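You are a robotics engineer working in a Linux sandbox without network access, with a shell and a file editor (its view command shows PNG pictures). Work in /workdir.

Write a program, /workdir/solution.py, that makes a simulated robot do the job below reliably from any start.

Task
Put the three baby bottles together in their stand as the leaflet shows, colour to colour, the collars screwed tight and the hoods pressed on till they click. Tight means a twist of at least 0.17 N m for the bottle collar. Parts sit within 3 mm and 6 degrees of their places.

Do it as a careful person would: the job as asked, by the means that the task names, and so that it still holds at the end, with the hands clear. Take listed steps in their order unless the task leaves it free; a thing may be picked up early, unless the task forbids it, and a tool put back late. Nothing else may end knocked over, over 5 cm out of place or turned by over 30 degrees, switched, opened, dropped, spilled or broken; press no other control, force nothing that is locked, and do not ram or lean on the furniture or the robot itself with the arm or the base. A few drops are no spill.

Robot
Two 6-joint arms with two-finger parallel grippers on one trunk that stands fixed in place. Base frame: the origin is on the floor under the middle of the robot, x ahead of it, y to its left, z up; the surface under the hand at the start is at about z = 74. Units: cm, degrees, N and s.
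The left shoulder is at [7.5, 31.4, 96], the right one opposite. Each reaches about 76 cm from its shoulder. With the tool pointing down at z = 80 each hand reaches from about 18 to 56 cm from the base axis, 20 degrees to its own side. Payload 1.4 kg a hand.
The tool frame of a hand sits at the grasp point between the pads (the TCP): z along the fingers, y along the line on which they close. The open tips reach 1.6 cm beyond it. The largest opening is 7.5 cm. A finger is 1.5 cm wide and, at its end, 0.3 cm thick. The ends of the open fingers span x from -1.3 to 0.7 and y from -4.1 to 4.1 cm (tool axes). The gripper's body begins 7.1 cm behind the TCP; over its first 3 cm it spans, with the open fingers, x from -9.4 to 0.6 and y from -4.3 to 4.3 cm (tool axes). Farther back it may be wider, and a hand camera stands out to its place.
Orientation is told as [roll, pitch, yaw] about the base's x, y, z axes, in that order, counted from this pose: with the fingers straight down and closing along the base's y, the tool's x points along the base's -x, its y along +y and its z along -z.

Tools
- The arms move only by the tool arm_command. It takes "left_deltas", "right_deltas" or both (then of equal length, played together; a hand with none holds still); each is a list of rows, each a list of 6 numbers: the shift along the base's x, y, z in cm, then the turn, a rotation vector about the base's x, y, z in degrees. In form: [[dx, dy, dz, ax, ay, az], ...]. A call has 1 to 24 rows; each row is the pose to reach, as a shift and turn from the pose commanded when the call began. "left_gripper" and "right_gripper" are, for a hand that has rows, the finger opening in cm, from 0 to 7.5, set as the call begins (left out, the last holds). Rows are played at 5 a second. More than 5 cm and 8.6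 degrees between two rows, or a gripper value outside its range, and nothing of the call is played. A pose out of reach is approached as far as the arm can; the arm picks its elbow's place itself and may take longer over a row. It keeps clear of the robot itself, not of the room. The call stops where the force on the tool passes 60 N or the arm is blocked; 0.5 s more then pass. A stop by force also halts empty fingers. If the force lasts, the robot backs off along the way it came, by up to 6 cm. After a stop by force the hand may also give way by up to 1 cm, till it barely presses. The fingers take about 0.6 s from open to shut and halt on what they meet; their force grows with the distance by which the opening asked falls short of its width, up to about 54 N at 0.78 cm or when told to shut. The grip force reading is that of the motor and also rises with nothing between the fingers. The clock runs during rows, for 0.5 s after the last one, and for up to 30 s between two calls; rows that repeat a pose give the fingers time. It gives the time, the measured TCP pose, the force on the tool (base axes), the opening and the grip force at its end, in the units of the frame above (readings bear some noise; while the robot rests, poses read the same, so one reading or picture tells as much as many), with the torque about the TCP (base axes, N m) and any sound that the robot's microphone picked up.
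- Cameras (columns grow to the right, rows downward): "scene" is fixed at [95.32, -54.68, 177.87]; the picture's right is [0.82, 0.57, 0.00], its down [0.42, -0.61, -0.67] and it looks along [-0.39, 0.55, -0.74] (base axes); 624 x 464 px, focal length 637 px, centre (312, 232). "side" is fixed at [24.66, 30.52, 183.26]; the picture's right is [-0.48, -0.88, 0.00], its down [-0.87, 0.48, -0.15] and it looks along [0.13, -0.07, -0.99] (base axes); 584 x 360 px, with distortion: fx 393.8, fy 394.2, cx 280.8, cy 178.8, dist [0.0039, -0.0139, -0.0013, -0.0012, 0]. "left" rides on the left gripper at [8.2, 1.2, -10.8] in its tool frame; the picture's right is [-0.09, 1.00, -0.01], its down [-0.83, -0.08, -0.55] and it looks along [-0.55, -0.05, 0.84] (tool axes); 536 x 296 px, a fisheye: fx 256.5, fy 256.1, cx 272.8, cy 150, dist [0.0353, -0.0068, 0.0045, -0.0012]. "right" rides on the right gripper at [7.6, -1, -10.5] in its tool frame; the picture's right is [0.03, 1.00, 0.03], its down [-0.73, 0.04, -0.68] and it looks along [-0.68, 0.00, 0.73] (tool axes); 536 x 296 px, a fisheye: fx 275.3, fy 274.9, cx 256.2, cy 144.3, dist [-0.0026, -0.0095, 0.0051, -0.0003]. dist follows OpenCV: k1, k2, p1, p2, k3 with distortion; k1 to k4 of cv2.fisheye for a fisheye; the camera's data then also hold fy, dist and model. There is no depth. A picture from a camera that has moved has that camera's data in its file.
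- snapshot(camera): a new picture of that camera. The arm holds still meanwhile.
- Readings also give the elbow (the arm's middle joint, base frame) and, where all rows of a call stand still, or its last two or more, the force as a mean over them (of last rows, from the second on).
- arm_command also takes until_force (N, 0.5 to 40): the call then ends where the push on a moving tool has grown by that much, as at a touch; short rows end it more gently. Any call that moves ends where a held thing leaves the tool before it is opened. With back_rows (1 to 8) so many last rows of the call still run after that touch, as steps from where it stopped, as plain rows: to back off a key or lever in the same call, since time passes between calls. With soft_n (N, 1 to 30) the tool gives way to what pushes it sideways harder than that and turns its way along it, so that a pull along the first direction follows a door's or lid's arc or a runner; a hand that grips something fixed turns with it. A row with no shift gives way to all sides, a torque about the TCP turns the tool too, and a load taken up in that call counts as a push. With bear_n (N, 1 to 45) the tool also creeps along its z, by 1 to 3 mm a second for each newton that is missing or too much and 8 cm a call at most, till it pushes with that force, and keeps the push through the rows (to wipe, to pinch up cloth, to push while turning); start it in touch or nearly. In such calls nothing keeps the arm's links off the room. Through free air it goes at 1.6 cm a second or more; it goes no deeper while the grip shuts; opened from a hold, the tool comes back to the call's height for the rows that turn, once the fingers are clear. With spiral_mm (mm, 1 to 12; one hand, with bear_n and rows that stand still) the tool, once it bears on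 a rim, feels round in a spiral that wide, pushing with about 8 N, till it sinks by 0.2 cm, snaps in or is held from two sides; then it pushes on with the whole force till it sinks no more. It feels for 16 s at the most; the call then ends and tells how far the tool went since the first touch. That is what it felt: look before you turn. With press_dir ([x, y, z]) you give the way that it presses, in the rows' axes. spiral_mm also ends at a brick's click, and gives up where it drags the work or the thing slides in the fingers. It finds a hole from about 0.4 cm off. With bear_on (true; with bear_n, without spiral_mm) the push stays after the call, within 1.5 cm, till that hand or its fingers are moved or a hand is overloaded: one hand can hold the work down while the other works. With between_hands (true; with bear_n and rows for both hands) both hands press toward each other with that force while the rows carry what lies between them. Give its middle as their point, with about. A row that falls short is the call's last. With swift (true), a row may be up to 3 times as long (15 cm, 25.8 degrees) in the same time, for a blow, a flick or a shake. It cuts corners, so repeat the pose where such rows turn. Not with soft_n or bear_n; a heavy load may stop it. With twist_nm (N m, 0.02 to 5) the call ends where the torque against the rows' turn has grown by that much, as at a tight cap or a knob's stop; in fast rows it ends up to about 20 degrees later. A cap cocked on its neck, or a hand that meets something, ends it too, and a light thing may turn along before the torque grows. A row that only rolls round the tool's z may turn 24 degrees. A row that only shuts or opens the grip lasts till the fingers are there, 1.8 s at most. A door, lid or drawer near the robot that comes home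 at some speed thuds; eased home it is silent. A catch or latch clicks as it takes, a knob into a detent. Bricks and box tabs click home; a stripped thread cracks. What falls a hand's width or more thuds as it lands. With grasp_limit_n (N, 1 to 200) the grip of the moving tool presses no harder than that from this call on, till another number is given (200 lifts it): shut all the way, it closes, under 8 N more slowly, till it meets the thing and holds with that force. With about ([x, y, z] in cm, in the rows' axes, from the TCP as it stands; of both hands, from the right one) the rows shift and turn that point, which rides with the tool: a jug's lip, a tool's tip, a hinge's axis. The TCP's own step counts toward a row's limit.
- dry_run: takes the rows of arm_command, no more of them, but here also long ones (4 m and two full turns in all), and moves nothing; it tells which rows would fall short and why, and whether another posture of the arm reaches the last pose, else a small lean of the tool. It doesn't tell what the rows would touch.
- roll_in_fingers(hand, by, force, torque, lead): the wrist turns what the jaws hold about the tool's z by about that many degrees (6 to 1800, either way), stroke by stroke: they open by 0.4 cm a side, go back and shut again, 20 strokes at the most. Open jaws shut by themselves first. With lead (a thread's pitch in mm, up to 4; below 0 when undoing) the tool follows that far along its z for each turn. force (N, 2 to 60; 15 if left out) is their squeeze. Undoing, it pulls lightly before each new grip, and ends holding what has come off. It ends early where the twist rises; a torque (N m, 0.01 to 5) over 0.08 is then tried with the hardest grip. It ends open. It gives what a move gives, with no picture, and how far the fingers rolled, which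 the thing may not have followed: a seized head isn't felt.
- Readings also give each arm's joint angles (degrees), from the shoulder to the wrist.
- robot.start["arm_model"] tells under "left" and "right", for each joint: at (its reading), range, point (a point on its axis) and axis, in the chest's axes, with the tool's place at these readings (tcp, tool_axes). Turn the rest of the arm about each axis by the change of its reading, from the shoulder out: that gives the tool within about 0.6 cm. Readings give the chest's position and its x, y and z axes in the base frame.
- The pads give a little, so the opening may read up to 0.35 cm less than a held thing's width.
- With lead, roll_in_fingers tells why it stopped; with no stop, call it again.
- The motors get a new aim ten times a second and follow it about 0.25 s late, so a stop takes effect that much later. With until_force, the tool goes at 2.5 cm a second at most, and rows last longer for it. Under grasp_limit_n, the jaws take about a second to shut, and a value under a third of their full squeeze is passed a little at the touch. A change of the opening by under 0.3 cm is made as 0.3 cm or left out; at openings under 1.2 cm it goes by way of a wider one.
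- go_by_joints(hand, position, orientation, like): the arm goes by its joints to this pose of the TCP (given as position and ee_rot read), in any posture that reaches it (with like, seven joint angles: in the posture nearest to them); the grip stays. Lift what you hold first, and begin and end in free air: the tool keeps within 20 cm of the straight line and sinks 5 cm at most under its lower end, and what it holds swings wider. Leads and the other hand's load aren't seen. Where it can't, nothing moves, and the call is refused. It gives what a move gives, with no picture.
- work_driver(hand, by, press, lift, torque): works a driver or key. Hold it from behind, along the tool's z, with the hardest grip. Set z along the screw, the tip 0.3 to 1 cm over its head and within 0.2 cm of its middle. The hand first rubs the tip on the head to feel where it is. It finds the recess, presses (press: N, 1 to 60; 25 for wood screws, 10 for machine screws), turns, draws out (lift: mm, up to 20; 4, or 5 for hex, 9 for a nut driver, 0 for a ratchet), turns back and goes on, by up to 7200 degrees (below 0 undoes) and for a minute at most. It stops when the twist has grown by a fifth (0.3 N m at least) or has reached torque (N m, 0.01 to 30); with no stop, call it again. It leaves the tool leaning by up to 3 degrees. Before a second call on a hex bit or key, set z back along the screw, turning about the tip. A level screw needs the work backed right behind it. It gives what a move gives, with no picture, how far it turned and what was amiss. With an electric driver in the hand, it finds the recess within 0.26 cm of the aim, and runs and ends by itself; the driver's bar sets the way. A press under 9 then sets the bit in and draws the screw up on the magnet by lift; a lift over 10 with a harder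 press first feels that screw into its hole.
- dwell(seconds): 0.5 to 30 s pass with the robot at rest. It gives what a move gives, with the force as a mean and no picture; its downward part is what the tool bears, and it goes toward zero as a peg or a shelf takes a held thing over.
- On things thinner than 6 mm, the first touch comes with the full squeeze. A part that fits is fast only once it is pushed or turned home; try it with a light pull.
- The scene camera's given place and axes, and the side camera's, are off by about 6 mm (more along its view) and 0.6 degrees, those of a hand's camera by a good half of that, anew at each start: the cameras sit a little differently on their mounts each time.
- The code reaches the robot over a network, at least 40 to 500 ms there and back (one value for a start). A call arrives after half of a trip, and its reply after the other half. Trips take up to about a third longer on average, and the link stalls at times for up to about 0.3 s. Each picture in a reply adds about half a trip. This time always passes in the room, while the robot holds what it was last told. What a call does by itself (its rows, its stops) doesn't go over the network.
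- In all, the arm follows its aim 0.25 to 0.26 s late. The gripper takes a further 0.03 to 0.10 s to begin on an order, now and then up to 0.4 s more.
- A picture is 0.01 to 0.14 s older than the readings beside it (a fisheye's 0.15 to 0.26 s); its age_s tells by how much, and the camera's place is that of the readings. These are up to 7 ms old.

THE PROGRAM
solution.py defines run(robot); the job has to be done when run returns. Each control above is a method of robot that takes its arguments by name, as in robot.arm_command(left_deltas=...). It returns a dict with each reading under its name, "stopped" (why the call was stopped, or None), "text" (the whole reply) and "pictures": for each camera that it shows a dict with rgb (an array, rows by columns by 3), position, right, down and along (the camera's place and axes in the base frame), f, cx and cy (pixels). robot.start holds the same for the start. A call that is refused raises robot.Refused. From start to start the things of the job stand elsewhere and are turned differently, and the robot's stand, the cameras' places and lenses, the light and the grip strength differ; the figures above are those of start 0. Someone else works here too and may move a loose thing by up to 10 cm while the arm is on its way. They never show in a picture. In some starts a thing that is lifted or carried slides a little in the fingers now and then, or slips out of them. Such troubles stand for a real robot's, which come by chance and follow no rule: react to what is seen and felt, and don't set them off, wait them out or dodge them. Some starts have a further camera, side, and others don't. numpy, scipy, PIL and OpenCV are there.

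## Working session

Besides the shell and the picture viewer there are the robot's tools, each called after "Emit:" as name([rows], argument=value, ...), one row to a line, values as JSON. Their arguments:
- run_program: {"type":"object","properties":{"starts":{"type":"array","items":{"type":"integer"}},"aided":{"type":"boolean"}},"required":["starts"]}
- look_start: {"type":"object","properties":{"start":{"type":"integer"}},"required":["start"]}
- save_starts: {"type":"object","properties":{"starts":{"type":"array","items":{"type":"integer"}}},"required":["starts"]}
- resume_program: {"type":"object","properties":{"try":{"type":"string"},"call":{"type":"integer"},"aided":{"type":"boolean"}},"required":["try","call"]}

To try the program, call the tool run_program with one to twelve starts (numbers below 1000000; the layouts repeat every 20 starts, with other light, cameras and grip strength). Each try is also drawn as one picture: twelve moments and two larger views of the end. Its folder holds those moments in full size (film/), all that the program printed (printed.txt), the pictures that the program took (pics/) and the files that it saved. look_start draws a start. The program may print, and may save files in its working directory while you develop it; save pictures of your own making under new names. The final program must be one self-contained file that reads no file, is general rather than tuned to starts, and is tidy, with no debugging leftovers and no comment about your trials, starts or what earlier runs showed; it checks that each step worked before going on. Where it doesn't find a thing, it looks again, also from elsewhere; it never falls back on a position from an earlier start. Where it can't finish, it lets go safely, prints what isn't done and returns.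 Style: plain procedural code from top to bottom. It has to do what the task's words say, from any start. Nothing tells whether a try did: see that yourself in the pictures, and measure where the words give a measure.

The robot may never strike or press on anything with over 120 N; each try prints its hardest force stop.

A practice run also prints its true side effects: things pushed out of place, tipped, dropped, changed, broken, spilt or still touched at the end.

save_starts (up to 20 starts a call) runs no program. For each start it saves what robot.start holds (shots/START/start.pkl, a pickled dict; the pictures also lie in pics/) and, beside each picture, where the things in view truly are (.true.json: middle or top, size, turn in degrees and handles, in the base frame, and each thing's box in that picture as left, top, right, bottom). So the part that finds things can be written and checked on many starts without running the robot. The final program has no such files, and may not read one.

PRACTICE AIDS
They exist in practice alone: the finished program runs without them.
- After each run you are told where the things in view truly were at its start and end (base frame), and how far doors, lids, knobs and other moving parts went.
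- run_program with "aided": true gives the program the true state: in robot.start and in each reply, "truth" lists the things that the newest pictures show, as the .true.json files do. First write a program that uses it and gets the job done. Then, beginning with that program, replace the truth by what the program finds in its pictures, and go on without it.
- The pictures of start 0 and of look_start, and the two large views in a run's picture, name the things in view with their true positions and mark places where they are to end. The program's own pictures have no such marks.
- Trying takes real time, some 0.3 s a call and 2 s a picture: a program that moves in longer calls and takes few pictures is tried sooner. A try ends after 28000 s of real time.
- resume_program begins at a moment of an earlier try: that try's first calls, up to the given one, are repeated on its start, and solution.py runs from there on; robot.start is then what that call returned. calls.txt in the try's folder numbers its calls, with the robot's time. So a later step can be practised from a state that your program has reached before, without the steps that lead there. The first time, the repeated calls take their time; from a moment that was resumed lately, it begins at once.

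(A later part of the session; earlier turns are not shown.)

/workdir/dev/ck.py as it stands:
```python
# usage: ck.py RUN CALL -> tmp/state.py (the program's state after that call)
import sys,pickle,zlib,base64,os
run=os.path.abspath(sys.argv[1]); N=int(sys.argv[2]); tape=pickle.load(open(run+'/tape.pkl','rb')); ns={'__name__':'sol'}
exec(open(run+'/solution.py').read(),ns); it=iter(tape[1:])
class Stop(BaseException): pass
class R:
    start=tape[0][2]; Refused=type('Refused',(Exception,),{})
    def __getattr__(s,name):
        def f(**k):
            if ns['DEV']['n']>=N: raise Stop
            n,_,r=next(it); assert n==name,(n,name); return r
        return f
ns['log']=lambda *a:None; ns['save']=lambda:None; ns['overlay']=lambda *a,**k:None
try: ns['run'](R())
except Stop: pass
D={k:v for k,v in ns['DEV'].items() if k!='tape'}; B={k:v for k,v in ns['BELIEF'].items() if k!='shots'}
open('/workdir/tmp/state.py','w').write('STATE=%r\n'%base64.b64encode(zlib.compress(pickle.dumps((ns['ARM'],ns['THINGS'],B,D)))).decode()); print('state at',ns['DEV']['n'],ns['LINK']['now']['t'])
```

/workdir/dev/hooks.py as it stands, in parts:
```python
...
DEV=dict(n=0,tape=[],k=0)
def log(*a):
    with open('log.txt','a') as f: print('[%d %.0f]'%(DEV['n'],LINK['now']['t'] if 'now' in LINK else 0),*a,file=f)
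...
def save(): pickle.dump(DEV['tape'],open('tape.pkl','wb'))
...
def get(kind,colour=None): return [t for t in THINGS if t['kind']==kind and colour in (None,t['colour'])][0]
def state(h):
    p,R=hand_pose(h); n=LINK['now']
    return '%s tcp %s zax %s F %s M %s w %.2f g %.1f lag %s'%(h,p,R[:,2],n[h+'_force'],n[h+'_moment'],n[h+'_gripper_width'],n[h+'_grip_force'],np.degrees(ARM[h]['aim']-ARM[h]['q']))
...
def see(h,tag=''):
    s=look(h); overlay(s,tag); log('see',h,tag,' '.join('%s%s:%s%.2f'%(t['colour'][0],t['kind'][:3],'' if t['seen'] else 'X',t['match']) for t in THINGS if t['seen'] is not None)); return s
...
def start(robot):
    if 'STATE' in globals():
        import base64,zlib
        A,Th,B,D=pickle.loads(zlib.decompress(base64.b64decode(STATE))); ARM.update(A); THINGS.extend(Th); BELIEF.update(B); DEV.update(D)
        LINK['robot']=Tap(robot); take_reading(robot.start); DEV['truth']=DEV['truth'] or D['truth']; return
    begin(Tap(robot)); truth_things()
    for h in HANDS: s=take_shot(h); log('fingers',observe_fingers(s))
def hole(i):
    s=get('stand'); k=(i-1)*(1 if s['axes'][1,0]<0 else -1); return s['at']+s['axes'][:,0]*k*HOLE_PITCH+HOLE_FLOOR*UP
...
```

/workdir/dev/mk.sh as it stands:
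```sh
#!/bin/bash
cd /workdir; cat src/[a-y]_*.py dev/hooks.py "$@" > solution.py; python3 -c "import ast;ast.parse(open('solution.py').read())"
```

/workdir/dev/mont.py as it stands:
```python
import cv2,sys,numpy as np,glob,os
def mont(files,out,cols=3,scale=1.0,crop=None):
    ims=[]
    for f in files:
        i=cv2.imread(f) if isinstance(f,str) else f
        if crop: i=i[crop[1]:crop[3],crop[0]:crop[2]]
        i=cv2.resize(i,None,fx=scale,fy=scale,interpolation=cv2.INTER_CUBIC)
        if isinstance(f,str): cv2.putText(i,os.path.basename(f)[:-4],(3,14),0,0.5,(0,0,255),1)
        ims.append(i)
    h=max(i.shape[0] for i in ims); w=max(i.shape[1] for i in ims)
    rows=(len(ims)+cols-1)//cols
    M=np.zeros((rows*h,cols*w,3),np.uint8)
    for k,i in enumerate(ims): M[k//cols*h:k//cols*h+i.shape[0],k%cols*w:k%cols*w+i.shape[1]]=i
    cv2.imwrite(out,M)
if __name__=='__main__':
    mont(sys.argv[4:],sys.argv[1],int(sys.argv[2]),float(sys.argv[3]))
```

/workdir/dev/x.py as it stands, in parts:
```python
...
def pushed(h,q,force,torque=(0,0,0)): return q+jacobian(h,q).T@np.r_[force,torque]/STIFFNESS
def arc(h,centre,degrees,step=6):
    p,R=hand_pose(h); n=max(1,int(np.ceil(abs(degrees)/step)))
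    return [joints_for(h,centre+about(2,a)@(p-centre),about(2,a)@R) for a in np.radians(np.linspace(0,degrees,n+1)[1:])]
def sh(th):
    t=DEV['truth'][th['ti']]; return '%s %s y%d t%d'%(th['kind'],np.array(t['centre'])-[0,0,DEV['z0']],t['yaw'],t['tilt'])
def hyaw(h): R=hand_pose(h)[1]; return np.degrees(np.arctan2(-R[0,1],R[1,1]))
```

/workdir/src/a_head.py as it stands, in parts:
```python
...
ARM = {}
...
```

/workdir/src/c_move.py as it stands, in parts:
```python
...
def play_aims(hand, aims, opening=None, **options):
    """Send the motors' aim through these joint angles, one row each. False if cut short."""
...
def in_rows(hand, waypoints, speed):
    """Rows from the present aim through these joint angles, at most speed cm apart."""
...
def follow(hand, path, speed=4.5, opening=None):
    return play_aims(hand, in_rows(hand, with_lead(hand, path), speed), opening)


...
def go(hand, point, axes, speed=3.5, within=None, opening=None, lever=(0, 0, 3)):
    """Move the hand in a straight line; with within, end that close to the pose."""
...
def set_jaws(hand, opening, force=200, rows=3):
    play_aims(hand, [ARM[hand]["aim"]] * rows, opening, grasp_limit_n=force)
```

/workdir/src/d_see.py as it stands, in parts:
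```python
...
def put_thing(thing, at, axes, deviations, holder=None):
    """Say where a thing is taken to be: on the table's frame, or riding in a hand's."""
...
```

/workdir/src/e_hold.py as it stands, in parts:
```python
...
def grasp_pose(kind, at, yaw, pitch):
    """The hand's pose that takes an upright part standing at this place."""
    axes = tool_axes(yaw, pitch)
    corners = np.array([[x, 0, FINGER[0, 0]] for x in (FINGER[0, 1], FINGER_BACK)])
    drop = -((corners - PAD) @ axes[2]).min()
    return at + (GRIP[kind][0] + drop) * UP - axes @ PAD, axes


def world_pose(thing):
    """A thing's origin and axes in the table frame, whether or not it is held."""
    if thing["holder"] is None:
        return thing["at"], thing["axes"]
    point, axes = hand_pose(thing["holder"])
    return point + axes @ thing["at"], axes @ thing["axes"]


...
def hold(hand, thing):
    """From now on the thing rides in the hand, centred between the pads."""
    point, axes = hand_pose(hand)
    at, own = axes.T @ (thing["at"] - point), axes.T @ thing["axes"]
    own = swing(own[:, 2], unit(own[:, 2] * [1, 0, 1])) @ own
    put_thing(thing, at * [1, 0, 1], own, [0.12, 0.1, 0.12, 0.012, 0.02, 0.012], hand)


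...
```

Emit:
resume_program(try="010_start0", call=180, aided=true)

```text
start 0: the program ran to its end; ended at 210 s after 48 calls; force stops 0; side effects: green collar is still touched; picture: runs/011_start0/film.png
truly, at the start (base frame, cm): bottle stand middle [43.0, 29.2, 75.7], turned -83.0 degrees; vented baby bottle middle [31.9, 44.2, 80.1], turned -93.0 degrees; vent tube middle [40.9, 52.7, 80.4], turned 99.0 degrees; latex teat middle [55.7, -3.7, 75.9], turned -58.0 degrees; vented baby bottle middle [29.1, 54.9, 80.1], turned -68.0 degrees; vent tube middle [41.1, 59.2, 80.4], turned 161.0 degrees; latex teat middle [33.0, -2.4, 75.9], turned -85.0 degrees; vented baby bottle middle [25.9, 64.5, 80.1], turned -68.0 degrees; vent tube middle [41.3, 65.7, 80.4], turned -18.0 degrees; latex teat middle [50.0, 6.3, 75.9], turned -71.0 degrees; bottle collar middle [41.1, 8.1, 75.0], turned -64.0 degrees; bottle hood middle [58.0, -12.2, 76.4], turned -104.0 degrees; bottle collar middle [44.9, -4.2, 75.0], turned -93.0 degrees; bottle hood middle [49.3, -16.9, 76.4], turned -123.0 degrees; bottle collar middle [39.3, -14.4, 75.0], turned -68.0 degrees; bottle hood middle [33.0, 5.9, 76.4], turned -90.0 degrees
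truly, at the end (base frame, cm): bottle stand middle [43.0, 29.2, 75.7], turned -83.0 degrees; vented baby bottle middle [42.0, 37.7, 80.9], turned -124.0 degrees; vent tube middle [42.0, 37.8, 83.4], turned 56.0 degrees; latex teat middle [55.7, -3.7, 75.9], turned -58.0 degrees; vented baby bottle middle [29.1, 54.9, 80.1], turned -68.0 degrees; vent tube middle [41.1, 59.2, 80.4], turned 161.0 degrees; latex teat middle [42.1, 37.8, 89.1], turned -47.0 degrees; vented baby bottle middle [25.9, 64.5, 80.1], turned -68.0 degrees; vent tube middle [41.3, 65.7, 80.4], turned -18.0 degrees; latex teat middle [50.0, 6.3, 75.9], turned -71.0 degrees; bottle collar middle [42.1, 37.7, 86.9], turned -9.0 degrees; bottle hood middle [58.0, -12.2, 76.4], turned -104.0 degrees; bottle collar middle [44.9, -4.2, 75.0], turned -93.0 degrees; bottle hood middle [49.3, -16.9, 76.4], turned -123.0 degrees; bottle collar middle [39.3, -14.4, 75.0], turned -68.0 degrees; bottle hood middle [33.0, 5.9, 76.4], turned -90.0 degrees
```

```bash
cd /workdir && cut -c1-200 runs/011_start0/log.txt | grep -v ' see ' ; python3 -c "
import sys,glob; sys.path.insert(0,'dev')
from mont import mont
f=[x for x in sorted(glob.glob('runs/011_start0/ov/*'))]
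mont(f,'tmp/m.jpg',6,1.0,(370,100,690,460))"
```

```text
[181 152] turn yaw -17.2 collar [41.8 37.7 13.1] y-49 t1 bottle [41.8 37.6  6.9] y-115 t1 teat [41.8 37.7 15.1] y-37 t1 
      left tcp [41.62 37.78 13.8 ] zax [ 0.07 -0.02 -1.  ] F [0.2, 0.5, 2.1] M [0.06, 0.01, 0.06] w 4.52 g 31.7 lag [-0.12  0.83  0.81 -0.26 -0.37 -0.7 ]
[182 154] turn yaw -46.5 collar [41.8 37.7 13.1] y-78 t0 bottle [41.9 37.7  6.9] y-116 t0 teat [41.9 37.8 15.1] y-37 t0 
      left tcp [41.78 37.96 13.66] zax [ 0.05 -0.05 -1.  ] F [4.5, -0.5, 8.5] M [0.08, 0.02, 0.05] w 4.52 g 31.8 lag [ 0.04  1.61  1.53 -0.76 -0.85 -0.67]
[183 156] turn yaw -75.7 collar [42.  37.8 13.1] y-108 t1 bottle [41.9 37.7  6.9] y-117 t1 teat [42.  37.9 15.1] y-39 t1 
      left tcp [41.96 38.12 13.62] zax [ 0.01 -0.07 -1.  ] F [-0.9, -0.9, 8.8] M [0.05, -0.14, 0.07] w 4.52 g 32.0 lag [-0.03  1.36  2.2  -0.99 -1.01 -0.54]
[185 157] open yaw -75.6 collar [41.9 37.7 13.1] y-108 t0 bottle [41.9 37.7  6.9] y-117 t0 teat [41.8 37.6 15.1] y-38 t0 
      left tcp [41.84 38.11 13.59] zax [ 0.01 -0.07 -1.  ] F [-0.5, -0.3, 0.0] M [0.0, 0.03, -0.04] w 6.01 g 0.1 lag [-0.    0.09 -0.09 -0.22 -0.17 -0.08]
[186 157] est [41.89 37.73 11.83] [-0.01  0.03  1.  ]
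[192 166] shut yaw 14.4 collar [41.9 37.6 13.1] y-108 t0 bottle [41.9 37.6  6.9] y-117 t0 teat [41.8 37.6 15.1] y-38 t0 
      left tcp [41.99 37.58 13.9 ] zax [ 0.03  0.01 -1.  ] F [-3.8, -0.9, 0.0] M [-0.06, -0.08, 0.04] w 4.50 g 32.4 lag [ 0.    0.7  -0.49  0.47  0.28  0.2 ]
[193 168] turn yaw -14.9 collar [41.9 37.7 13. ] y-137 t0 bottle [41.9 37.7  6.9] y-118 t0 teat [41.8 37.7 15.1] y-39 t0 
      left tcp [41.97 37.67 13.79] zax [ 0.03 -0.   -1.  ] F [2.5, 1.9, 7.0] M [-0.02, 0.06, 0.01] w 4.50 g 32.4 lag [-0.03  1.67  1.44 -1.63 -0.33 -0.68]
[194 169] turn yaw -44.0 collar [41.9 37.7 13. ] y-166 t0 bottle [41.9 37.7  6.9] y-118 t0 teat [41.9 37.7 15.1] y-40 t0 
      left tcp [41.99 37.74 13.77] zax [ 0.02 -0.02 -1.  ] F [4.4, 0.6, 8.9] M [0.02, -0.03, 0.06] w 4.50 g 32.5 lag [-0.1   1.48  2.01 -1.67 -0.72 -0.63]
[195 171] turn yaw -72.9 collar [42.  37.8 13. ] y165 t1 bottle [41.9 37.8  6.9] y-120 t1 teat [41.9 37.8 15.1] y-41 t1 
      left tcp [42.03 37.77 13.74] zax [-0.   -0.03 -1.  ] F [3.2, 0.9, 9.2] M [0.0, -0.08, 0.04] w 4.50 g 32.4 lag [-0.01  1.48  2.04 -0.89 -1.14 -0.92]
[197 172] open yaw -73.1 collar [41.9 37.8 13. ] y165 t0 bottle [41.9 37.8  6.9] y-120 t0 teat [41.8 37.8 15.1] y-42 t0 
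      left tcp [41.82 37.78 13.63] zax [-0.01 -0.03 -1.  ] F [-4.2, -0.6, -1.7] M [0.04, -0.02, 0.01] w 5.99 g 0.0 lag [ 0.03  0.18 -0.52 -0.13 -0.22  0.1 ]
[198 172] est [41.94 37.72 11.77] [-0.01  0.03  1.  ]
[204 181] shut yaw 17.4 collar [41.9 37.8 13.1] y165 t0 bottle [41.9 37.8  7. ] y-120 t0 teat [41.8 37.8 15.2] y-42 t0 
      left tcp [41.77 37.81 13.84] zax [ 0.02  0.01 -1.  ] F [-3.6, -1.6, -0.2] M [-0.04, -0.05, -0.03] w 4.50 g 32.2 lag [ 0.23  0.42 -0.48  0.35  0.47  0.15]
[205 182] turn yaw -11.8 collar [41.9 37.8 13. ] y136 t0 bottle [41.8 37.8  6.9] y-121 t0 teat [41.8 37.8 15.1] y-43 t0 
      left tcp [41.82 37.95 13.68] zax [ 0.02 -0.   -1.  ] F [1.9, 0.7, 8.0] M [-0.01, -0.12, 0.04] w 4.50 g 32.7 lag [ 0.02  1.44  1.58 -1.78 -0.26 -0.75]
[206 184] turn yaw -40.6 collar [42.  37.8 13. ] y107 t1 bottle [41.9 37.8  6.9] y-121 t1 teat [41.9 37.8 15.1] y-43 t1 
      left tcp [41.93 38.01 13.66] zax [ 0.01 -0.02 -1.  ] F [5.0, 0.6, 9.4] M [0.0, -0.08, 0.08] w 4.50 g 32.5 lag [-0.03  1.4   2.1  -1.84 -0.67 -1.01]
[207 186] turn yaw -69.6 collar [42.  37.8 12.9] y78 t1 bottle [41.9 37.8  6.9] y-122 t1 teat [42.  37.8 15.1] y-43 t1 
      left tcp [42.03 38.07 13.62] zax [-0.01 -0.03 -1.  ] F [4.1, -1.1, 9.0] M [0.01, -0.05, 0.07] w 4.50 g 32.5 lag [-0.14  1.51  2.01 -1.11 -0.86 -0.69]
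[209 187] open yaw -69.7 collar [41.8 37.8 12.9] y78 t0 bottle [41.8 37.8  6.9] y-122 t0 teat [41.8 37.8 15.1] y-43 t0 
      left tcp [42.07 38.09 13.67] zax [-0.   -0.03 -1.  ] F [-0.4, 0.4, -0.2] M [-0.01, 0.0, 0.0] w 5.99 g 0.1 lag [ 0.03  0.05 -0.01 -0.09 -0.19 -0.04]
[210 187] est [41.87 37.79 11.69] [0.   0.03 1.  ]
[216 195] shut yaw 20.1 collar [41.9 37.7 12.9] y78 t0 bottle [41.9 37.6  6.9] y-122 t0 teat [41.9 37.7 15.1] y-43 t0 
      left tcp [41.93 37.72 13.58] zax [ 0.03  0.01 -1.  ] F [-3.8, 0.8, -0.6] M [-0.05, 0.02, -0.01] w 4.50 g 36.6 lag [-0.3   0.64 -0.39 -0.19  0.56 -0.07]
[217 197] turn yaw -9.1 collar [41.9 37.8 12.9] y48 t0 bottle [41.9 37.8  6.9] y-124 t0 teat [41.9 37.9 15.1] y-45 t0 
      left tcp [42.   37.96 13.52] zax [ 0.03 -0.01 -1.  ] F [1.9, 0.4, 8.5] M [0.06, -0.13, 0.07] w 4.50 g 36.0 lag [-0.27  1.54  1.66 -1.82 -0.07 -0.38]
[218 199] turn yaw -38.3 collar [42.  37.8 12.9] y19 t1 bottle [41.9 37.8  6.9] y-124 t1 teat [42.  37.9 15.1] y-45 t1 
      left tcp [42.02 37.95 13.44] zax [ 0.02 -0.03 -1.  ] F [3.6, 0.1, 9.5] M [0.04, -0.09, 0.08] w 4.50 g 35.3 lag [-0.04  1.61  1.66 -1.51 -0.51 -0.69]
[219 200] turn yaw -67.3 collar [42.  37.8 12.9] y-10 t1 bottle [42.  37.8  6.9] y-124 t1 teat [42.1 38.  15.1] y-46 t1 
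      left tcp [42.09 37.94 13.42] zax [-0.   -0.04 -1.  ] F [2.4, -0.5, 8.8] M [0.07, -0.14, 0.07] w 4.50 g 35.9 lag [-0.03  1.51  2.01 -1.13 -0.9  -0.79]
[221 202] open yaw -67.3 collar [42.  37.8 12.9] y-9 t0 bottle [42.  37.8  6.9] y-124 t0 teat [42.  37.8 15.1] y-47 t0 
      left tcp [41.96 37.92 13.52] zax [-0.01 -0.04 -1.  ] F [1.7, 0.4, 0.6] M [0.02, 0.06, 0.01] w 5.99 g 0.1 lag [ 0.02  0.12  0.01 -0.57 -0.08 -0.09]
[222 202] est [42.03 37.77 11.65] [0.   0.03 1.  ]
[228 210] shut yaw 23.1 collar [42.1 37.7 12.9] y-9 t0 bottle [42.  37.7  6.9] y-124 t0 teat [42.1 37.8 15.1] y-47 t0 
      left tcp [41.98 37.72 13.68] zax [ 0.03  0.01 -1.  ] F [-4.6, -0.4, 0.3] M [-0.01, -0.03, 0.0] w 4.48 g 32.1 lag [-0.3   0.48 -0.27  0.17  0.43  0.28]
[228 210] DONE
```

View /workdir/tmp/m.jpg

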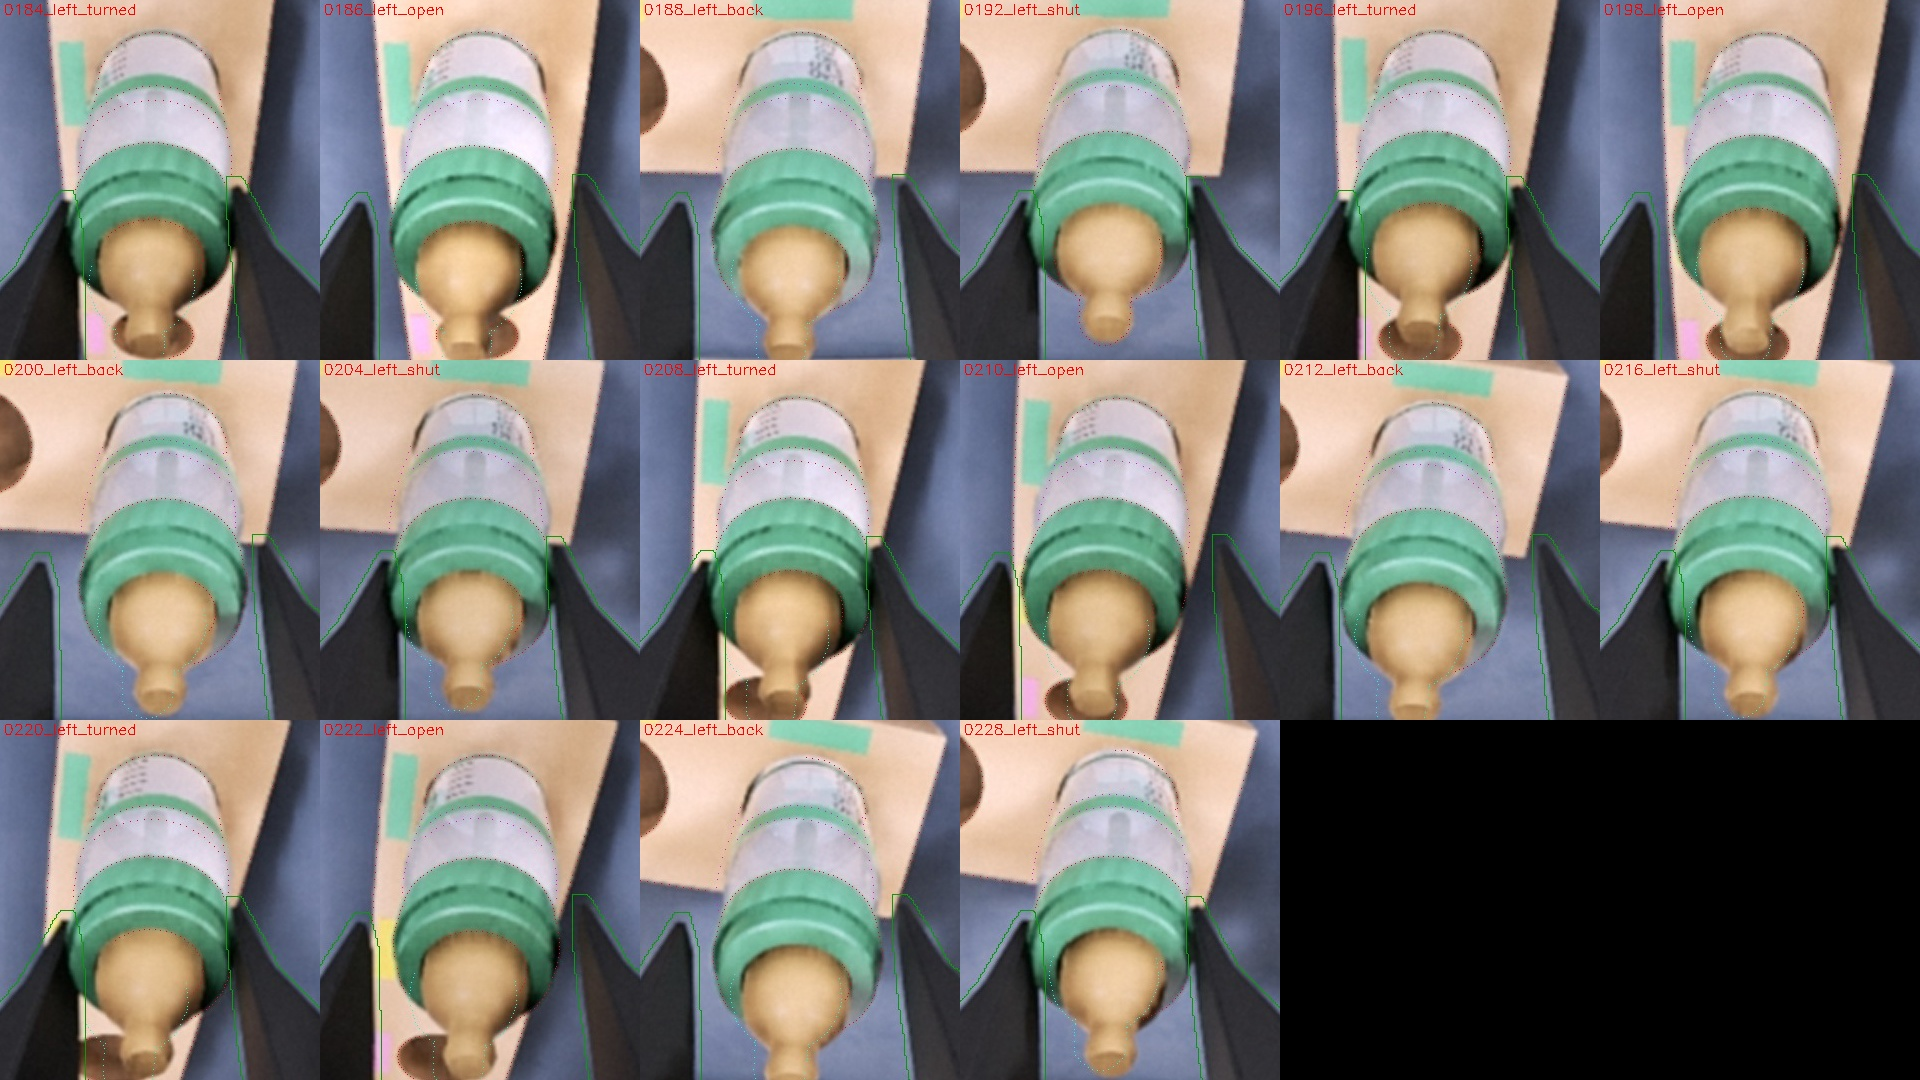

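```bash
cd /workdir && python3 dev/ck.py runs/011_start0 228 && cat > dev/e6.py <<'EOF'
def run(robot):
  try:
    start(robot); h='left'
    b=get('bottle','green'); v=get('vent','green'); t=get('teat','yellow'); c=get('collar','green')
    def rep(tag): log(tag,'yaw %.1f'%hyaw(h),sh(c),sh(b),state(h)[37:].split(']',1)[1])
    t['shown']=False
    for stroke,F in enumerate((8,8,8,15,25,35)):
        for k in range(4):
            ctr=np.r_[world_pose(c)[0][:2],0]
            play_aims(h,[pushed(h,q,[0,0,-F]) for q in arc(h,ctr,-25)],0,grasp_limit_n=200); rep('turn F%d'%F)
        play_aims(h,[ARM[h]['q']]*2); play_aims(h,[ARM[h]['q']]*4,6.0)
        a,A=world_pose(c); put_thing(c,a,np.eye(3),[.15,.15,.15,.02,.02,0]); put_thing(b,hole(0),np.eye(3),[.06,.06,.03,.02,.02,0]); see(h,'open'); log('est',c['at'],c['axes'][:,2],sh(c))
        yaw=np.radians(50)
        follow(h,arc(h,np.r_[c['at'][:2],0],50-hyaw(h))); see(h,'back'); p,R=grasp_pose('collar',c['at'],yaw,0.0); go(h,p,R,within=.1)
        set_jaws(h,0,200,rows=6); hold(h,c)
    log('DONE')
  finally: save()
EOF
bash dev/mk.sh tmp/state.py dev/x.py dev/e6.py
```

```text
state at 228 210.1
```

Emit:
resume_program(try="011_start0", call=228, aided=true)

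```text
start 0: the program crashed; ended at 287 s after 58 calls; force stops 0; side effects: green collar is still touched; picture: runs/012_start0/film.png
truly, at the start (base frame, cm): bottle stand middle [43.0, 29.2, 75.7], turned -83.0 degrees; vented baby bottle middle [31.9, 44.2, 80.1], turned -93.0 degrees; vent tube middle [40.9, 52.7, 80.4], turned 99.0 degrees; latex teat middle [55.7, -3.7, 75.9], turned -58.0 degrees; vented baby bottle middle [29.1, 54.9, 80.1], turned -68.0 degrees; vent tube middle [41.1, 59.2, 80.4], turned 161.0 degrees; latex teat middle [33.0, -2.4, 75.9], turned -85.0 degrees; vented baby bottle middle [25.9, 64.5, 80.1], turned -68.0 degrees; vent tube middle [41.3, 65.7, 80.4], turned -18.0 degrees; latex teat middle [50.0, 6.3, 75.9], turned -71.0 degrees; bottle collar middle [41.1, 8.1, 75.0], turned -64.0 degrees; bottle hood middle [58.0, -12.2, 76.4], turned -104.0 degrees; bottle collar middle [44.9, -4.2, 75.0], turned -93.0 degrees; bottle hood middle [49.3, -16.9, 76.4], turned -123.0 degrees; bottle collar middle [39.3, -14.4, 75.0], turned -68.0 degrees; bottle hood middle [33.0, 5.9, 76.4], turned -90.0 degrees
truly, at the end (base frame, cm): bottle stand middle [43.0, 29.2, 75.7], turned -83.0 degrees; vented baby bottle middle [41.8, 37.7, 80.9], turned 72.0 degrees; vent tube middle [41.8, 37.7, 83.4], turned -108.0 degrees; latex teat middle [55.7, -3.7, 75.9], turned -58.0 degrees; vented baby bottle middle [29.1, 54.9, 80.1], turned -68.0 degrees; vent tube middle [41.1, 59.2, 80.4], turned 161.0 degrees; latex teat middle [41.8, 37.6, 89.1], turned 150.0 degrees; vented baby bottle middle [25.9, 64.5, 80.1], turned -68.0 degrees; vent tube middle [41.3, 65.7, 80.4], turned -18.0 degrees; latex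 teat middle [50.0, 6.3, 75.9], turned -71.0 degrees; bottle collar middle [41.9, 37.7, 86.7], turned -30.0 degrees; bottle hood middle [58.0, -12.2, 76.4], turned -104.0 degrees; bottle collar middle [44.9, -4.2, 75.0], turned -93.0 degrees; bottle hood middle [49.3, -16.9, 76.4], turned -123.0 degrees; bottle collar middle [39.3, -14.4, 75.0], turned -68.0 degrees; bottle hood middle [33.0, 5.9, 76.4], turned -90.0 degrees
Traceback (most recent call last):
  File "solution.py", line 918, in run
    play_aims(h,[pushed(h,q,[0,0,-F]) for q in arc(h,ctr,-25)],0,grasp_limit_n=200); rep('turn F%d'%F)
    ~~~~~~~~~^^^^^^^^^^^^^^^^^^^^^^^^^^^^^^^^^^^^^^^^^^^^^^^^^^^^^^^^^^^^^^^^^^^^^^
  File "solution.py", line 247, in play_aims
    reply = LINK["robot"].arm_command(**order)
  File "solution.py", line 837, in f
    r=getattr(s._r,name)(**k); DEV['n']+=1
Refused: row 1 steps farther than a row can; nothing moved
```

```bash
cd /workdir && cut -c1-230 runs/012_start0/log.txt | grep -v ' see '
```

```text
[229 212] turn F8 yaw -0.8 collar [42.1 37.8 12.8] y-33 t0 bottle [42.  37.8  6.9] y-126 t0  F [-1.0, -0.3, 7.4] M [0.1, -0.1, 0.08] w 4.46 g 52.9 lag [-0.25  1.82  1.12 -1.44  0.15 -0.81]
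[230 214] turn F8 yaw -24.7 collar [42.1 37.8 12.8] y-57 t0 bottle [42.1 37.8  6.9] y-126 t0  F [4.4, -0.2, 8.8] M [0.04, -0.05, 0.05] w 4.46 g 53.0 lag [-0.09  1.72  1.53 -1.61 -0.29 -0.85]
[231 215] turn F8 yaw -48.9 collar [42.2 37.9 12.8] y-81 t1 bottle [42.1 37.8  6.9] y-126 t1  F [4.4, -0.1, 10.3] M [0.02, -0.01, 0.07] w 4.46 g 53.2 lag [-0.1   1.45  2.12 -1.7  -0.65 -0.62]
[232 217] turn F8 yaw -72.6 collar [42.2 37.9 12.8] y-105 t1 bottle [42.1 37.8  6.9] y-127 t1  F [2.0, 0.0, 9.0] M [0.01, -0.15, 0.06] w 4.46 g 53.2 lag [-0.05  1.55  2.01 -1.03 -0.87 -1.08]
[235 219] est [42.07 37.78 11.59] [-0.01  0.03  1.  ] collar [42.  37.8 12.8] y-105 t0
[246 234] turn F8 yaw 26.1 collar [42.  37.8 12.7] y-129 t0 bottle [42.  37.8  6.9] y-128 t0  F [-6.8, -2.7, 5.2] M [0.1, 0.01, 0.07] w 4.46 g 53.9 lag [-0.3   2.16  0.57 -1.45  0.86 -0.55]
[247 236] turn F8 yaw 2.1 collar [41.9 37.9 12.7] y-153 t1 bottle [42.  37.8  6.9] y-129 t1  F [-2.0, -0.3, 6.1] M [0.05, -0.04, 0.09] w 4.46 g 53.7 lag [-0.14  2.01  1.16 -2.08  0.43 -0.83]
[248 237] turn F8 yaw -21.9 collar [42.  37.9 12.7] y-177 t1 bottle [42.  37.8  6.9] y-129 t1  F [4.7, 0.1, 9.5] M [0.06, -0.02, 0.03] w 4.46 g 53.9 lag [-0.15  1.53  1.79 -2.18 -0.16 -0.7 ]
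[249 239] turn F8 yaw -45.8 collar [42.1 37.9 12.7] y159 t1 bottle [42.  37.9  6.9] y-130 t1  F [-1.5, -1.9, 7.8] M [0.12, -0.15, 0.08] w 4.46 g 54.0 lag [-0.08  1.56  1.88 -1.84 -0.82 -0.87]
[252 241] est [42.04 37.77 11.58] [-0.01  0.03  1.  ] collar [42.  37.8 12.7] y159 t0
[260 253] turn F8 yaw 26.3 collar [42.  37.8 12.7] y135 t0 bottle [42.  37.7  6.9] y-132 t0  F [-2.9, 0.1, 7.0] M [0.07, 0.05, 0.07] w 4.39 g 54.2 lag [-0.2   2.13  0.63 -1.58  0.93 -0.63]
[261 255] turn F8 yaw 2.3 collar [41.8 37.8 12.7] y111 t0 bottle [41.8 37.8  6.9] y-154 t0  F [-3.6, -1.4, 6.7] M [0.11, -0.06, 0.05] w 4.39 g 54.0 lag [-0.07  2.04  1.03 -2.11  0.21 -0.8 ]
[262 256] turn F8 yaw -21.5 collar [41.8 37.8 12.7] y87 t1 bottle [41.8 37.8  6.9] y-178 t1  F [3.9, -0.8, 9.0] M [0.13, -0.05, 0.05] w 4.39 g 54.1 lag [-0.16  1.77  1.51 -2.03 -0.13 -0.99]
[263 258] turn F8 yaw -45.0 collar [41.9 37.9 12.7] y64 t1 bottle [41.9 37.8  6.9] y159 t1  F [1.5, -1.1, 8.1] M [0.11, -0.09, 0.1] w 4.39 g 53.9 lag [ 0.03  1.37  2.12 -1.94 -0.98 -1.39]
[266 260] est [41.9  37.76 11.54] [-0.02  0.03  1.  ] collar [41.8 37.7 12.7] y64 t0
[273 271] turn F15 yaw 26.7 collar [41.8 37.7 12.7] y40 t0 bottle [41.8 37.6  6.9] y141 t0  F [-5.3, -1.0, 12.2] M [0.13, 0.01, 0.08] w 4.37 g 54.0 lag [-0.17  3.86  1.43 -3.19  1.64 -1.13]
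[274 272] turn F15 yaw 3.4 collar [41.8 37.7 12.7] y17 t1 bottle [41.8 37.6  6.9] y118 t1  F [2.5, 0.2, 15.9] M [0.12, -0.01, 0.09] w 4.37 g 54.6 lag [-0.21  3.68  2.21 -3.84  0.52 -1.42]
[275 274] turn F15 yaw -20.5 collar [41.9 37.8 12.7] y-7 t1 bottle [41.8 37.7  6.9] y94 t1  F [1.2, -0.8, 14.5] M [0.12, 0.03, 0.08] w 4.37 g 53.6 lag [-0.18  3.43  2.65 -3.69 -0.89 -0.96]
[276 276] turn F15 yaw -44.0 collar [41.9 37.9 12.7] y-30 t1 bottle [41.9 37.8  6.9] y72 t1  F [3.0, 0.2, 15.7] M [0.14, -0.08, 0.09] w 4.37 g 54.3 lag [-0.1   3.49  2.63 -2.77 -2.02 -1.33]
[279 278] est [41.9  37.76 11.54] [-0.01  0.03  1.  ] collar [41.8 37.7 12.7] y-30 t0
```

```bash
cd /workdir
python3 dev/ck.py runs/012_start0 279 && cat > dev/e7.py <<'EOF'
def run(robot):
  try:
    start(robot); h='left'
    b=get('bottle','green'); v=get('vent','green'); t=get('teat','yellow'); c=get('collar','green'); s=get('stand')
    def rep(tag):
        T=DEV['truth']; log(tag,'yaw %.1f'%hyaw(h),'rel',(T[c['ti']]['yaw']-T[b['ti']]['yaw'])%360,sh(c),sh(b)[-10:],sh(s)[5:],state(h)[37:].split(']',1)[1])
    for F in ([0,0,-25],[0,0,-35],[0,0,-45],[0,-3,-15],[0,-6,-15],[0,-9,-15]):
        yaw=np.radians(45)
        follow(h,arc(h,np.r_[c['at'][:2],0],45-hyaw(h))); see(h,'back'); p,R=grasp_pose('collar',c['at'],yaw,0.08); go(h,p,R,within=.1)
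        set_jaws(h,0,200,rows=6); hold(h,c); ctr=np.r_[world_pose(c)[0][:2],0]
        path=arc(h,ctr,-72)
        play_aims(h,in_rows(h,[pushed(h,ARM[h]['q'],F)],.7)); rep('press %s'%F)
        for k in range(3):
            part=[pushed(h,q,F) for q in path[4*k:4*k+4]]
            play_aims(h,in_rows(h,part+part[-1:]*2,2)); rep('   turn')
        play_aims(h,in_rows(h,[ARM[h]['q']],1)); play_aims(h,[ARM[h]['q']]*4,6.0); rep('   open')
        a,A=world_pose(c); put_thing(c,np.r_[a[:2],11.6],np.eye(3),[.15,.15,.15,.02,.02,0]); put_thing(b,hole(0),np.eye(3),[.06,.06,.03,.02,.02,0]); see(h,'open')
    log('DONE')
  finally: save()
EOF
bash dev/mk.sh tmp/state.py dev/x.py dev/e7.py
```

```text
state at 279 277.9
```

Emit:
resume_program(try="012_start0", call=279, aided=true)

```text
start 0: the program ran to its end; ended at 401 s after 84 calls; force stops 0; side effects: none; picture: runs/013_start0/film.png
truly, at the start (base frame, cm): bottle stand middle [43.0, 29.2, 75.7], turned -83.0 degrees; vented baby bottle middle [31.9, 44.2, 80.1], turned -93.0 degrees; vent tube middle [40.9, 52.7, 80.4], turned 99.0 degrees; latex teat middle [55.7, -3.7, 75.9], turned -58.0 degrees; vented baby bottle middle [29.1, 54.9, 80.1], turned -68.0 degrees; vent tube middle [41.1, 59.2, 80.4], turned 161.0 degrees; latex teat middle [33.0, -2.4, 75.9], turned -85.0 degrees; vented baby bottle middle [25.9, 64.5, 80.1], turned -68.0 degrees; vent tube middle [41.3, 65.7, 80.4], turned -18.0 degrees; latex teat middle [50.0, 6.3, 75.9], turned -71.0 degrees; bottle collar middle [41.1, 8.1, 75.0], turned -64.0 degrees; bottle hood middle [58.0, -12.2, 76.4], turned -104.0 degrees; bottle collar middle [44.9, -4.2, 75.0], turned -93.0 degrees; bottle hood middle [49.3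, -16.9, 76.4], turned -123.0 degrees; bottle collar middle [39.3, -14.4, 75.0], turned -68.0 degrees; bottle hood middle [33.0, 5.9, 76.4], turned -90.0 degrees
truly, at the end (base frame, cm): bottle stand middle [43.0, 29.2, 75.7], turned -83.0 degrees; vented baby bottle middle [42.1, 37.6, 80.9], turned 30.0 degrees; vent tube middle [42.1, 37.5, 83.4], turned -151.0 degrees; latex teat middle [55.7, -3.7, 75.9], turned -58.0 degrees; vented baby bottle middle [29.1, 54.9, 80.1], turned -68.0 degrees; vent tube middle [41.1, 59.2, 80.4], turned 161.0 degrees; latex teat middle [42.1, 37.5, 89.1], turned 105.0 degrees; vented baby bottle middle [25.9, 64.5, 80.1], turned -68.0 degrees; vent tube middle [41.3, 65.7, 80.4], turned -18.0 degrees; latex teat middle [50.0, 6.3, 75.9], turned -71.0 degrees; bottle collar middle [42.1, 37.6, 86.7], turned -94.0 degrees; bottle hood middle [58.0, -12.2, 76.4], turned -104.0 degrees; bottle collar middle [44.9, -4.2, 75.0], turned -93.0 degrees; bottle hood middle [49.3, -16.9, 76.4], turned -123.0 degrees; bottle collar middle [39.3, -14.4, 75.0], turned -68.0 degrees; bottle hood middle [33.0, 5.9, 76.4], turned -90.0 degrees
```

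```bash
cd /workdir && cut -c1-230 runs/013_start0/log.txt | grep -v ' see '
```

```text
[286 289] press [0, 0, -25] yaw 44.9 rel 258.0 collar [42.  37.7 12.6] y-30 t0 .9] y72 t0  [43.  29.2  1.7] y-83 t0  F [0.6, -0.1, 22.0] M [-0.02, 0.05, -0.02] w 4.36 g 54.0 lag [ 0.1   5.79  3.82 -2.45  2.74 -0.23]
[287 291]    turn yaw 22.4 rel 257.0 collar [41.8 37.6 12.6] y-53 t0 .9] y50 t0  [43.  29.2  1.7] y-83 t0  F [-1.6, -0.4, 23.2] M [0.02, 0.05, 0.11] w 4.36 g 53.6 lag [-0.09  6.22  3.18 -2.9   1.36 -1.5 ]
[288 293]    turn yaw -1.6 rel 257.0 collar [41.9 37.7 12.6] y-77 t0 .9] y26 t0  [43.  29.2  1.7] y-83 t0  F [-1.6, -0.1, 21.7] M [0.08, -0.07, 0.08] w 4.36 g 53.7 lag [-0.17  5.87  3.7  -3.25 -0.05 -1.39]
[289 295]    turn yaw -25.8 rel 257.0 collar [42.  37.8 12.6] y-101 t0 6.9] y2 t0  [43.  29.2  1.7] y-83 t0  F [1.9, -0.8, 23.4] M [0.05, -0.04, 0.06] w 4.36 g 54.1 lag [-0.17  5.71  3.67 -2.45 -1.38 -1.22]
[291 298]    open yaw -26.0 rel 257.0 collar [42.  37.8 12.7] y-101 t0 6.9] y2 t0  [43.  29.2  1.7] y-83 t0  F [0.6, 0.7, 0.8] M [0.0, 0.02, 0.0] w 5.96 g 0.1 lag [-0.04 -0.03  0.07 -0.04  0.    0.04]
[298 308] press [0, 0, -35] yaw 44.9 rel 257.0 collar [42.1 37.7 12.6] y-101 t0 6.9] y2 t0  [43.  29.2  1.7] y-83 t0  F [1.9, 1.5, 30.5] M [-0.06, -0.11, 0.04] w 4.46 g 54.4 lag [ 0.03  7.83  4.63 -3.46  3.98 -0.15]
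[299 310]    turn yaw 22.3 rel 235.0 collar [42.1 37.8 12.6] y-124 t0 6.9] y1 t0  [43.  29.2  1.7] y-83 t0  F [-2.3, -1.6, 29.9] M [0.01, -0.13, 0.07] w 4.46 g 53.9 lag [-0.15  8.07  4.17 -3.85  2.1  -1.32]
[300 312]    turn yaw -1.3 rel 236.0 collar [42.1 37.8 12.6] y-147 t0 9] y-23 t0  [43.  29.2  1.7] y-83 t0  F [0.5, -0.6, 30.3] M [0.09, -0.2, 0.15] w 4.46 g 53.6 lag [-0.26  7.73  4.67 -4.23  0.18 -1.65]
[301 314]    turn yaw -25.2 rel 235.0 collar [42.1 37.8 12.6] y-171 t0 9] y-46 t0  [43.  29.2  1.7] y-83 t0  F [1.7, -0.4, 29.6] M [0.06, -0.13, 0.09] w 4.46 g 53.8 lag [-0.26  7.64  4.86 -3.65 -1.72 -1.73]
[303 318]    open yaw -25.4 rel 236.0 collar [42.1 37.8 12.7] y-171 t0 9] y-47 t0  [43.  29.2  1.7] y-83 t0  F [-0.2, 0.0, 0.2] M [-0.02, -0.06, -0.02] w 5.98 g 0.3 lag [-0.01  0.02  0.05 -0.06  0.    0.01]
[315 332] press [0, 0, -45] yaw 44.8 rel 235.0 collar [42.  37.8 12.6] y-172 t0 9] y-47 t0  [43.  29.2  1.7] y-83 t0  F [3.2, 0.3, 39.9] M [0.1, -0.05, 0.02] w 4.46 g 53.2 lag [ 0.07 10.16  6.11 -5.3   5.04 -0.21]
[316 334]    turn yaw 22.6 rel 235.0 collar [41.8 37.8 12.6] y166 t0 9] y-69 t0  [43.  29.2  1.7] y-83 t0  F [-1.0, -1.8, 39.6] M [0.16, -0.18, 0.12] w 4.46 g 54.0 lag [-0.09 10.24  5.82 -6.31  2.26 -1.78]
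[317 336]    turn yaw -1.0 rel 236.0 collar [41.9 37.8 12.6] y143 t0 9] y-93 t0  [43.  29.2  1.7] y-83 t0  F [-0.3, -1.6, 38.9] M [0.22, -0.36, 0.14] w 4.46 g 54.0 lag [-0.16 10.03  6.13 -6.28 -0.44 -2.06]
[318 338]    turn yaw -25.0 rel 236.0 collar [41.9 37.8 12.6] y119 t0 ] y-117 t0  [43.  29.2  1.7] y-83 t0  F [1.8, -1.0, 39.6] M [0.26, -0.44, 0.09] w 4.46 g 53.8 lag [-0.12  9.85  6.57 -5.37 -3.   -2.07]
[320 342]    open yaw -25.3 rel 236.0 collar [41.9 37.6 12.7] y118 t0 ] y-118 t0  [43.  29.2  1.7] y-83 t0  F [-1.4, -0.6, -0.8] M [0.04, -0.04, -0.01] w 5.96 g 0.1 lag [ 0.01  0.07 -0.01  0.04 -0.16  0.08]
[327 351] press [0, -3, -15] yaw 45.0 rel 235.0 collar [42.  37.5 12.6] y118 t0 ] y-117 t0  [43.  29.2  1.7] y-83 t0  F [0.7, 2.8, 12.9] M [0.13, -0.1, 0.05] w 4.37 g 53.5 lag [-0.6   3.49  2.06 -0.3  -0.98  0.31]
[328 353]    turn yaw 22.3 rel 236.0 collar [42.  37.5 12.6] y96 t0 ] y-140 t0  [43.  29.2  1.7] y-83 t0  F [-2.7, 1.3, 12.6] M [0.17, -0.06, 0.07] w 4.37 g 53.5 lag [-0.66  3.67  1.76 -0.53 -1.78 -0.62]
[329 355]    turn yaw -1.7 rel 236.0 collar [42.1 37.5 12.6] y72 t0 ] y-164 t0  [43.  29.2  1.7] y-83 t0  F [-1.0, 1.0, 12.0] M [0.22, -0.05, 0.07] w 4.37 g 54.5 lag [-0.78  3.53  1.95 -0.61 -2.54 -0.42]
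[330 357]    turn yaw -25.7 rel 236.0 collar [42.1 37.5 12.6] y48 t0 9] y172 t0  [43.  29.2  1.7] y-83 t0  F [1.7, 3.1, 14.1] M [0.15, -0.07, 0.08] w 4.37 g 53.6 lag [-0.69  3.18  2.47 -0.75 -3.6  -0.62]
[332 359]    open yaw -25.7 rel 236.0 collar [42.1 37.5 12.7] y48 t0 9] y172 t0  [43.  29.2  1.7] y-83 t0  F [1.4, 0.2, 0.1] M [0.01, 0.01, 0.01] w 5.98 g 0.0 lag [-0.06  0.09 -0.03  0.08 -0.02  0.05]
[344 373] press [0, -6, -15] yaw 45.3 rel 236.0 collar [42.1 37.5 12.6] y48 t0 9] y172 t0  [43.  29.2  1.7] y-83 t0  F [-2.2, 2.9, 14.1] M [0.4, -0.06, -0.01] w 4.46 g 53.8 lag [-1.18  3.68  2.38  0.39 -3.32  0.82]
[345 374]    turn yaw 22.3 rel 236.0 collar [42.1 37.5 12.6] y25 t0 9] y149 t0  [43.  29.2  1.7] y-83 t0  F [-3.6, 2.1, 11.7] M [0.3, -0.08, 0.06] w 4.46 g 53.9 lag [-1.18  3.81  2.05  0.15 -4.54  0.04]
[346 376]    turn yaw -1.1 rel 235.0 collar [42.1 37.5 12.6] y1 t0 9] y126 t0  [43.  29.2  1.7] y-83 t0  F [1.0, 2.8, 13.7] M [0.32, 0.0, 0.06] w 4.46 g 53.9 lag [-1.31  3.61  2.31 -0.23 -5.53 -0.28]
[347 378]    turn yaw -25.5 rel 235.0 collar [42.1 37.5 12.6] y-23 t0 9] y102 t0  [43.  29.2  1.7] y-83 t0  F [1.6, 4.2, 13.4] M [0.34, -0.06, 0.07] w 4.46 g 53.8 lag [-1.27  3.36  2.68 -0.42 -6.44 -0.1 ]
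[349 381]    open yaw -25.6 rel 236.0 collar [42.1 37.6 12.7] y-23 t0 9] y101 t0  [43.  29.2  1.7] y-83 t0  F [0.6, 0.6, 0.1] M [0.0, -0.01, -0.01] w 5.98 g 0.0 lag [-0.04 -0.07  0.11 -0.13 -0.05  0.04]
[357 392] press [0, -9, -15] yaw 44.9 rel 235.0 collar [42.1 37.5 12.7] y-24 t0 9] y101 t0  [43.  29.2  1.7] y-83 t0  F [-1.6, 5.8, 13.1] M [0.43, 0.02, 0.06] w 4.43 g 53.7 lag [-1.85  3.56  2.87  1.15 -5.99  1.43]
[358 394]    turn yaw 22.7 rel 235.0 collar [42.  37.4 12.7] y-46 t1 .9] y79 t1  [43.  29.2  1.7] y-83 t0  F [-2.4, 5.2, 12.0] M [0.51, 0.06, 0.13] w 4.43 g 54.0 lag [-1.82  4.12  2.    1.31 -7.4   0.12]
[359 395]    turn yaw -1.5 rel 235.0 collar [42.1 37.5 12.7] y-70 t0 .9] y55 t0  [43.  29.2  1.7] y-83 t0  F [-0.5, 5.8, 12.7] M [0.49, -0.07, 0.15] w 4.43 g 54.1 lag [-1.86  3.66  2.58  0.64 -8.31  0.56]
[360 397]    turn yaw -25.5 rel 235.0 collar [42.1 37.5 12.7] y-94 t0 .9] y31 t0  [43.  29.2  1.7] y-83 t0  F [1.1, 6.2, 14.4] M [0.49, -0.15, 0.13] w 4.43 g 53.6 lag [-1.87  3.46  2.83  0.49 -9.19  0.33]
[362 400]    open yaw -25.5 rel 236.0 collar [42.1 37.6 12.7] y-94 t0 .9] y30 t0  [43.  29.2  1.7] y-83 t0  F [0.5, -0.3, 0.6] M [0.01, 0.0, -0.04] w 6.03 g 0.0 lag [ 0.03 -0.03  0.06 -0.06 -0.14 -0.03]
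[363 400] DONE
```

```bash
cd /workdir && python3 dev/ck.py runs/013_start0 363 && cat > dev/e8.py <<'EOF'
def run(robot):
  try:
    start(robot); h='left'
    b=get('bottle','green'); v=get('vent','green'); t=get('teat','yellow'); c=get('collar','green'); s=get('stand')
    def rep(tag):
        T=DEV['truth']; log(tag,'yaw %.1f'%hyaw(h),'rel',(T[c['ti']]['yaw']-T[b['ti']]['yaw'])%360,sh(c)[7:],sh(b)[-10:],sh(s)[5:],state(h)[37:].split(']',1)[1])
    for F,M in (([0,0,-2],[0,0,0]),([0,-3,-5],[.2,0,0]),([0,-5,-5],[.4,0,0]),([0,-8,-8],[.6,0,0])):
        yaw=np.radians(35)
        follow(h,arc(h,np.r_[c['at'][:2],0],35-hyaw(h))); see(h,'back'); p,R=grasp_pose('collar',c['at'],yaw,0.08); go(h,p,R,within=.1)
        set_jaws(h,0,200,rows=6); hold(h,c)
        for k in range(2): play_aims(h,in_rows(h,[pushed(h,ARM[h]['q'],F,M)],.7)); rep('press %s %s'%(F,M))
        ctr=np.r_[world_pose(c)[0][:2],0]; path=arc(h,ctr,-60,2.51)
        for k in range(6):
            part=[pushed(h,q,F,M) for q in path[4*k:4*k+4]]
            play_aims(h,in_rows(h,part+part[-1:]*2,2)); rep('   turn')
        play_aims(h,in_rows(h,[ARM[h]['q']],1)); play_aims(h,[ARM[h]['q']]*4,6.0); rep('   open')
        a,A=world_pose(c); put_thing(c,np.r_[a[:2],11.6],np.eye(3),[.15,.15,.15,.02,.02,0]); put_thing(b,hole(0),np.eye(3),[.06,.06,.03,.02,.02,0]); see(h,'open')
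    log('DONE')
  finally: save()
EOF
bash dev/mk.sh tmp/state.py dev/x.py dev/e8.py
```

```text
state at 363 400.5
```

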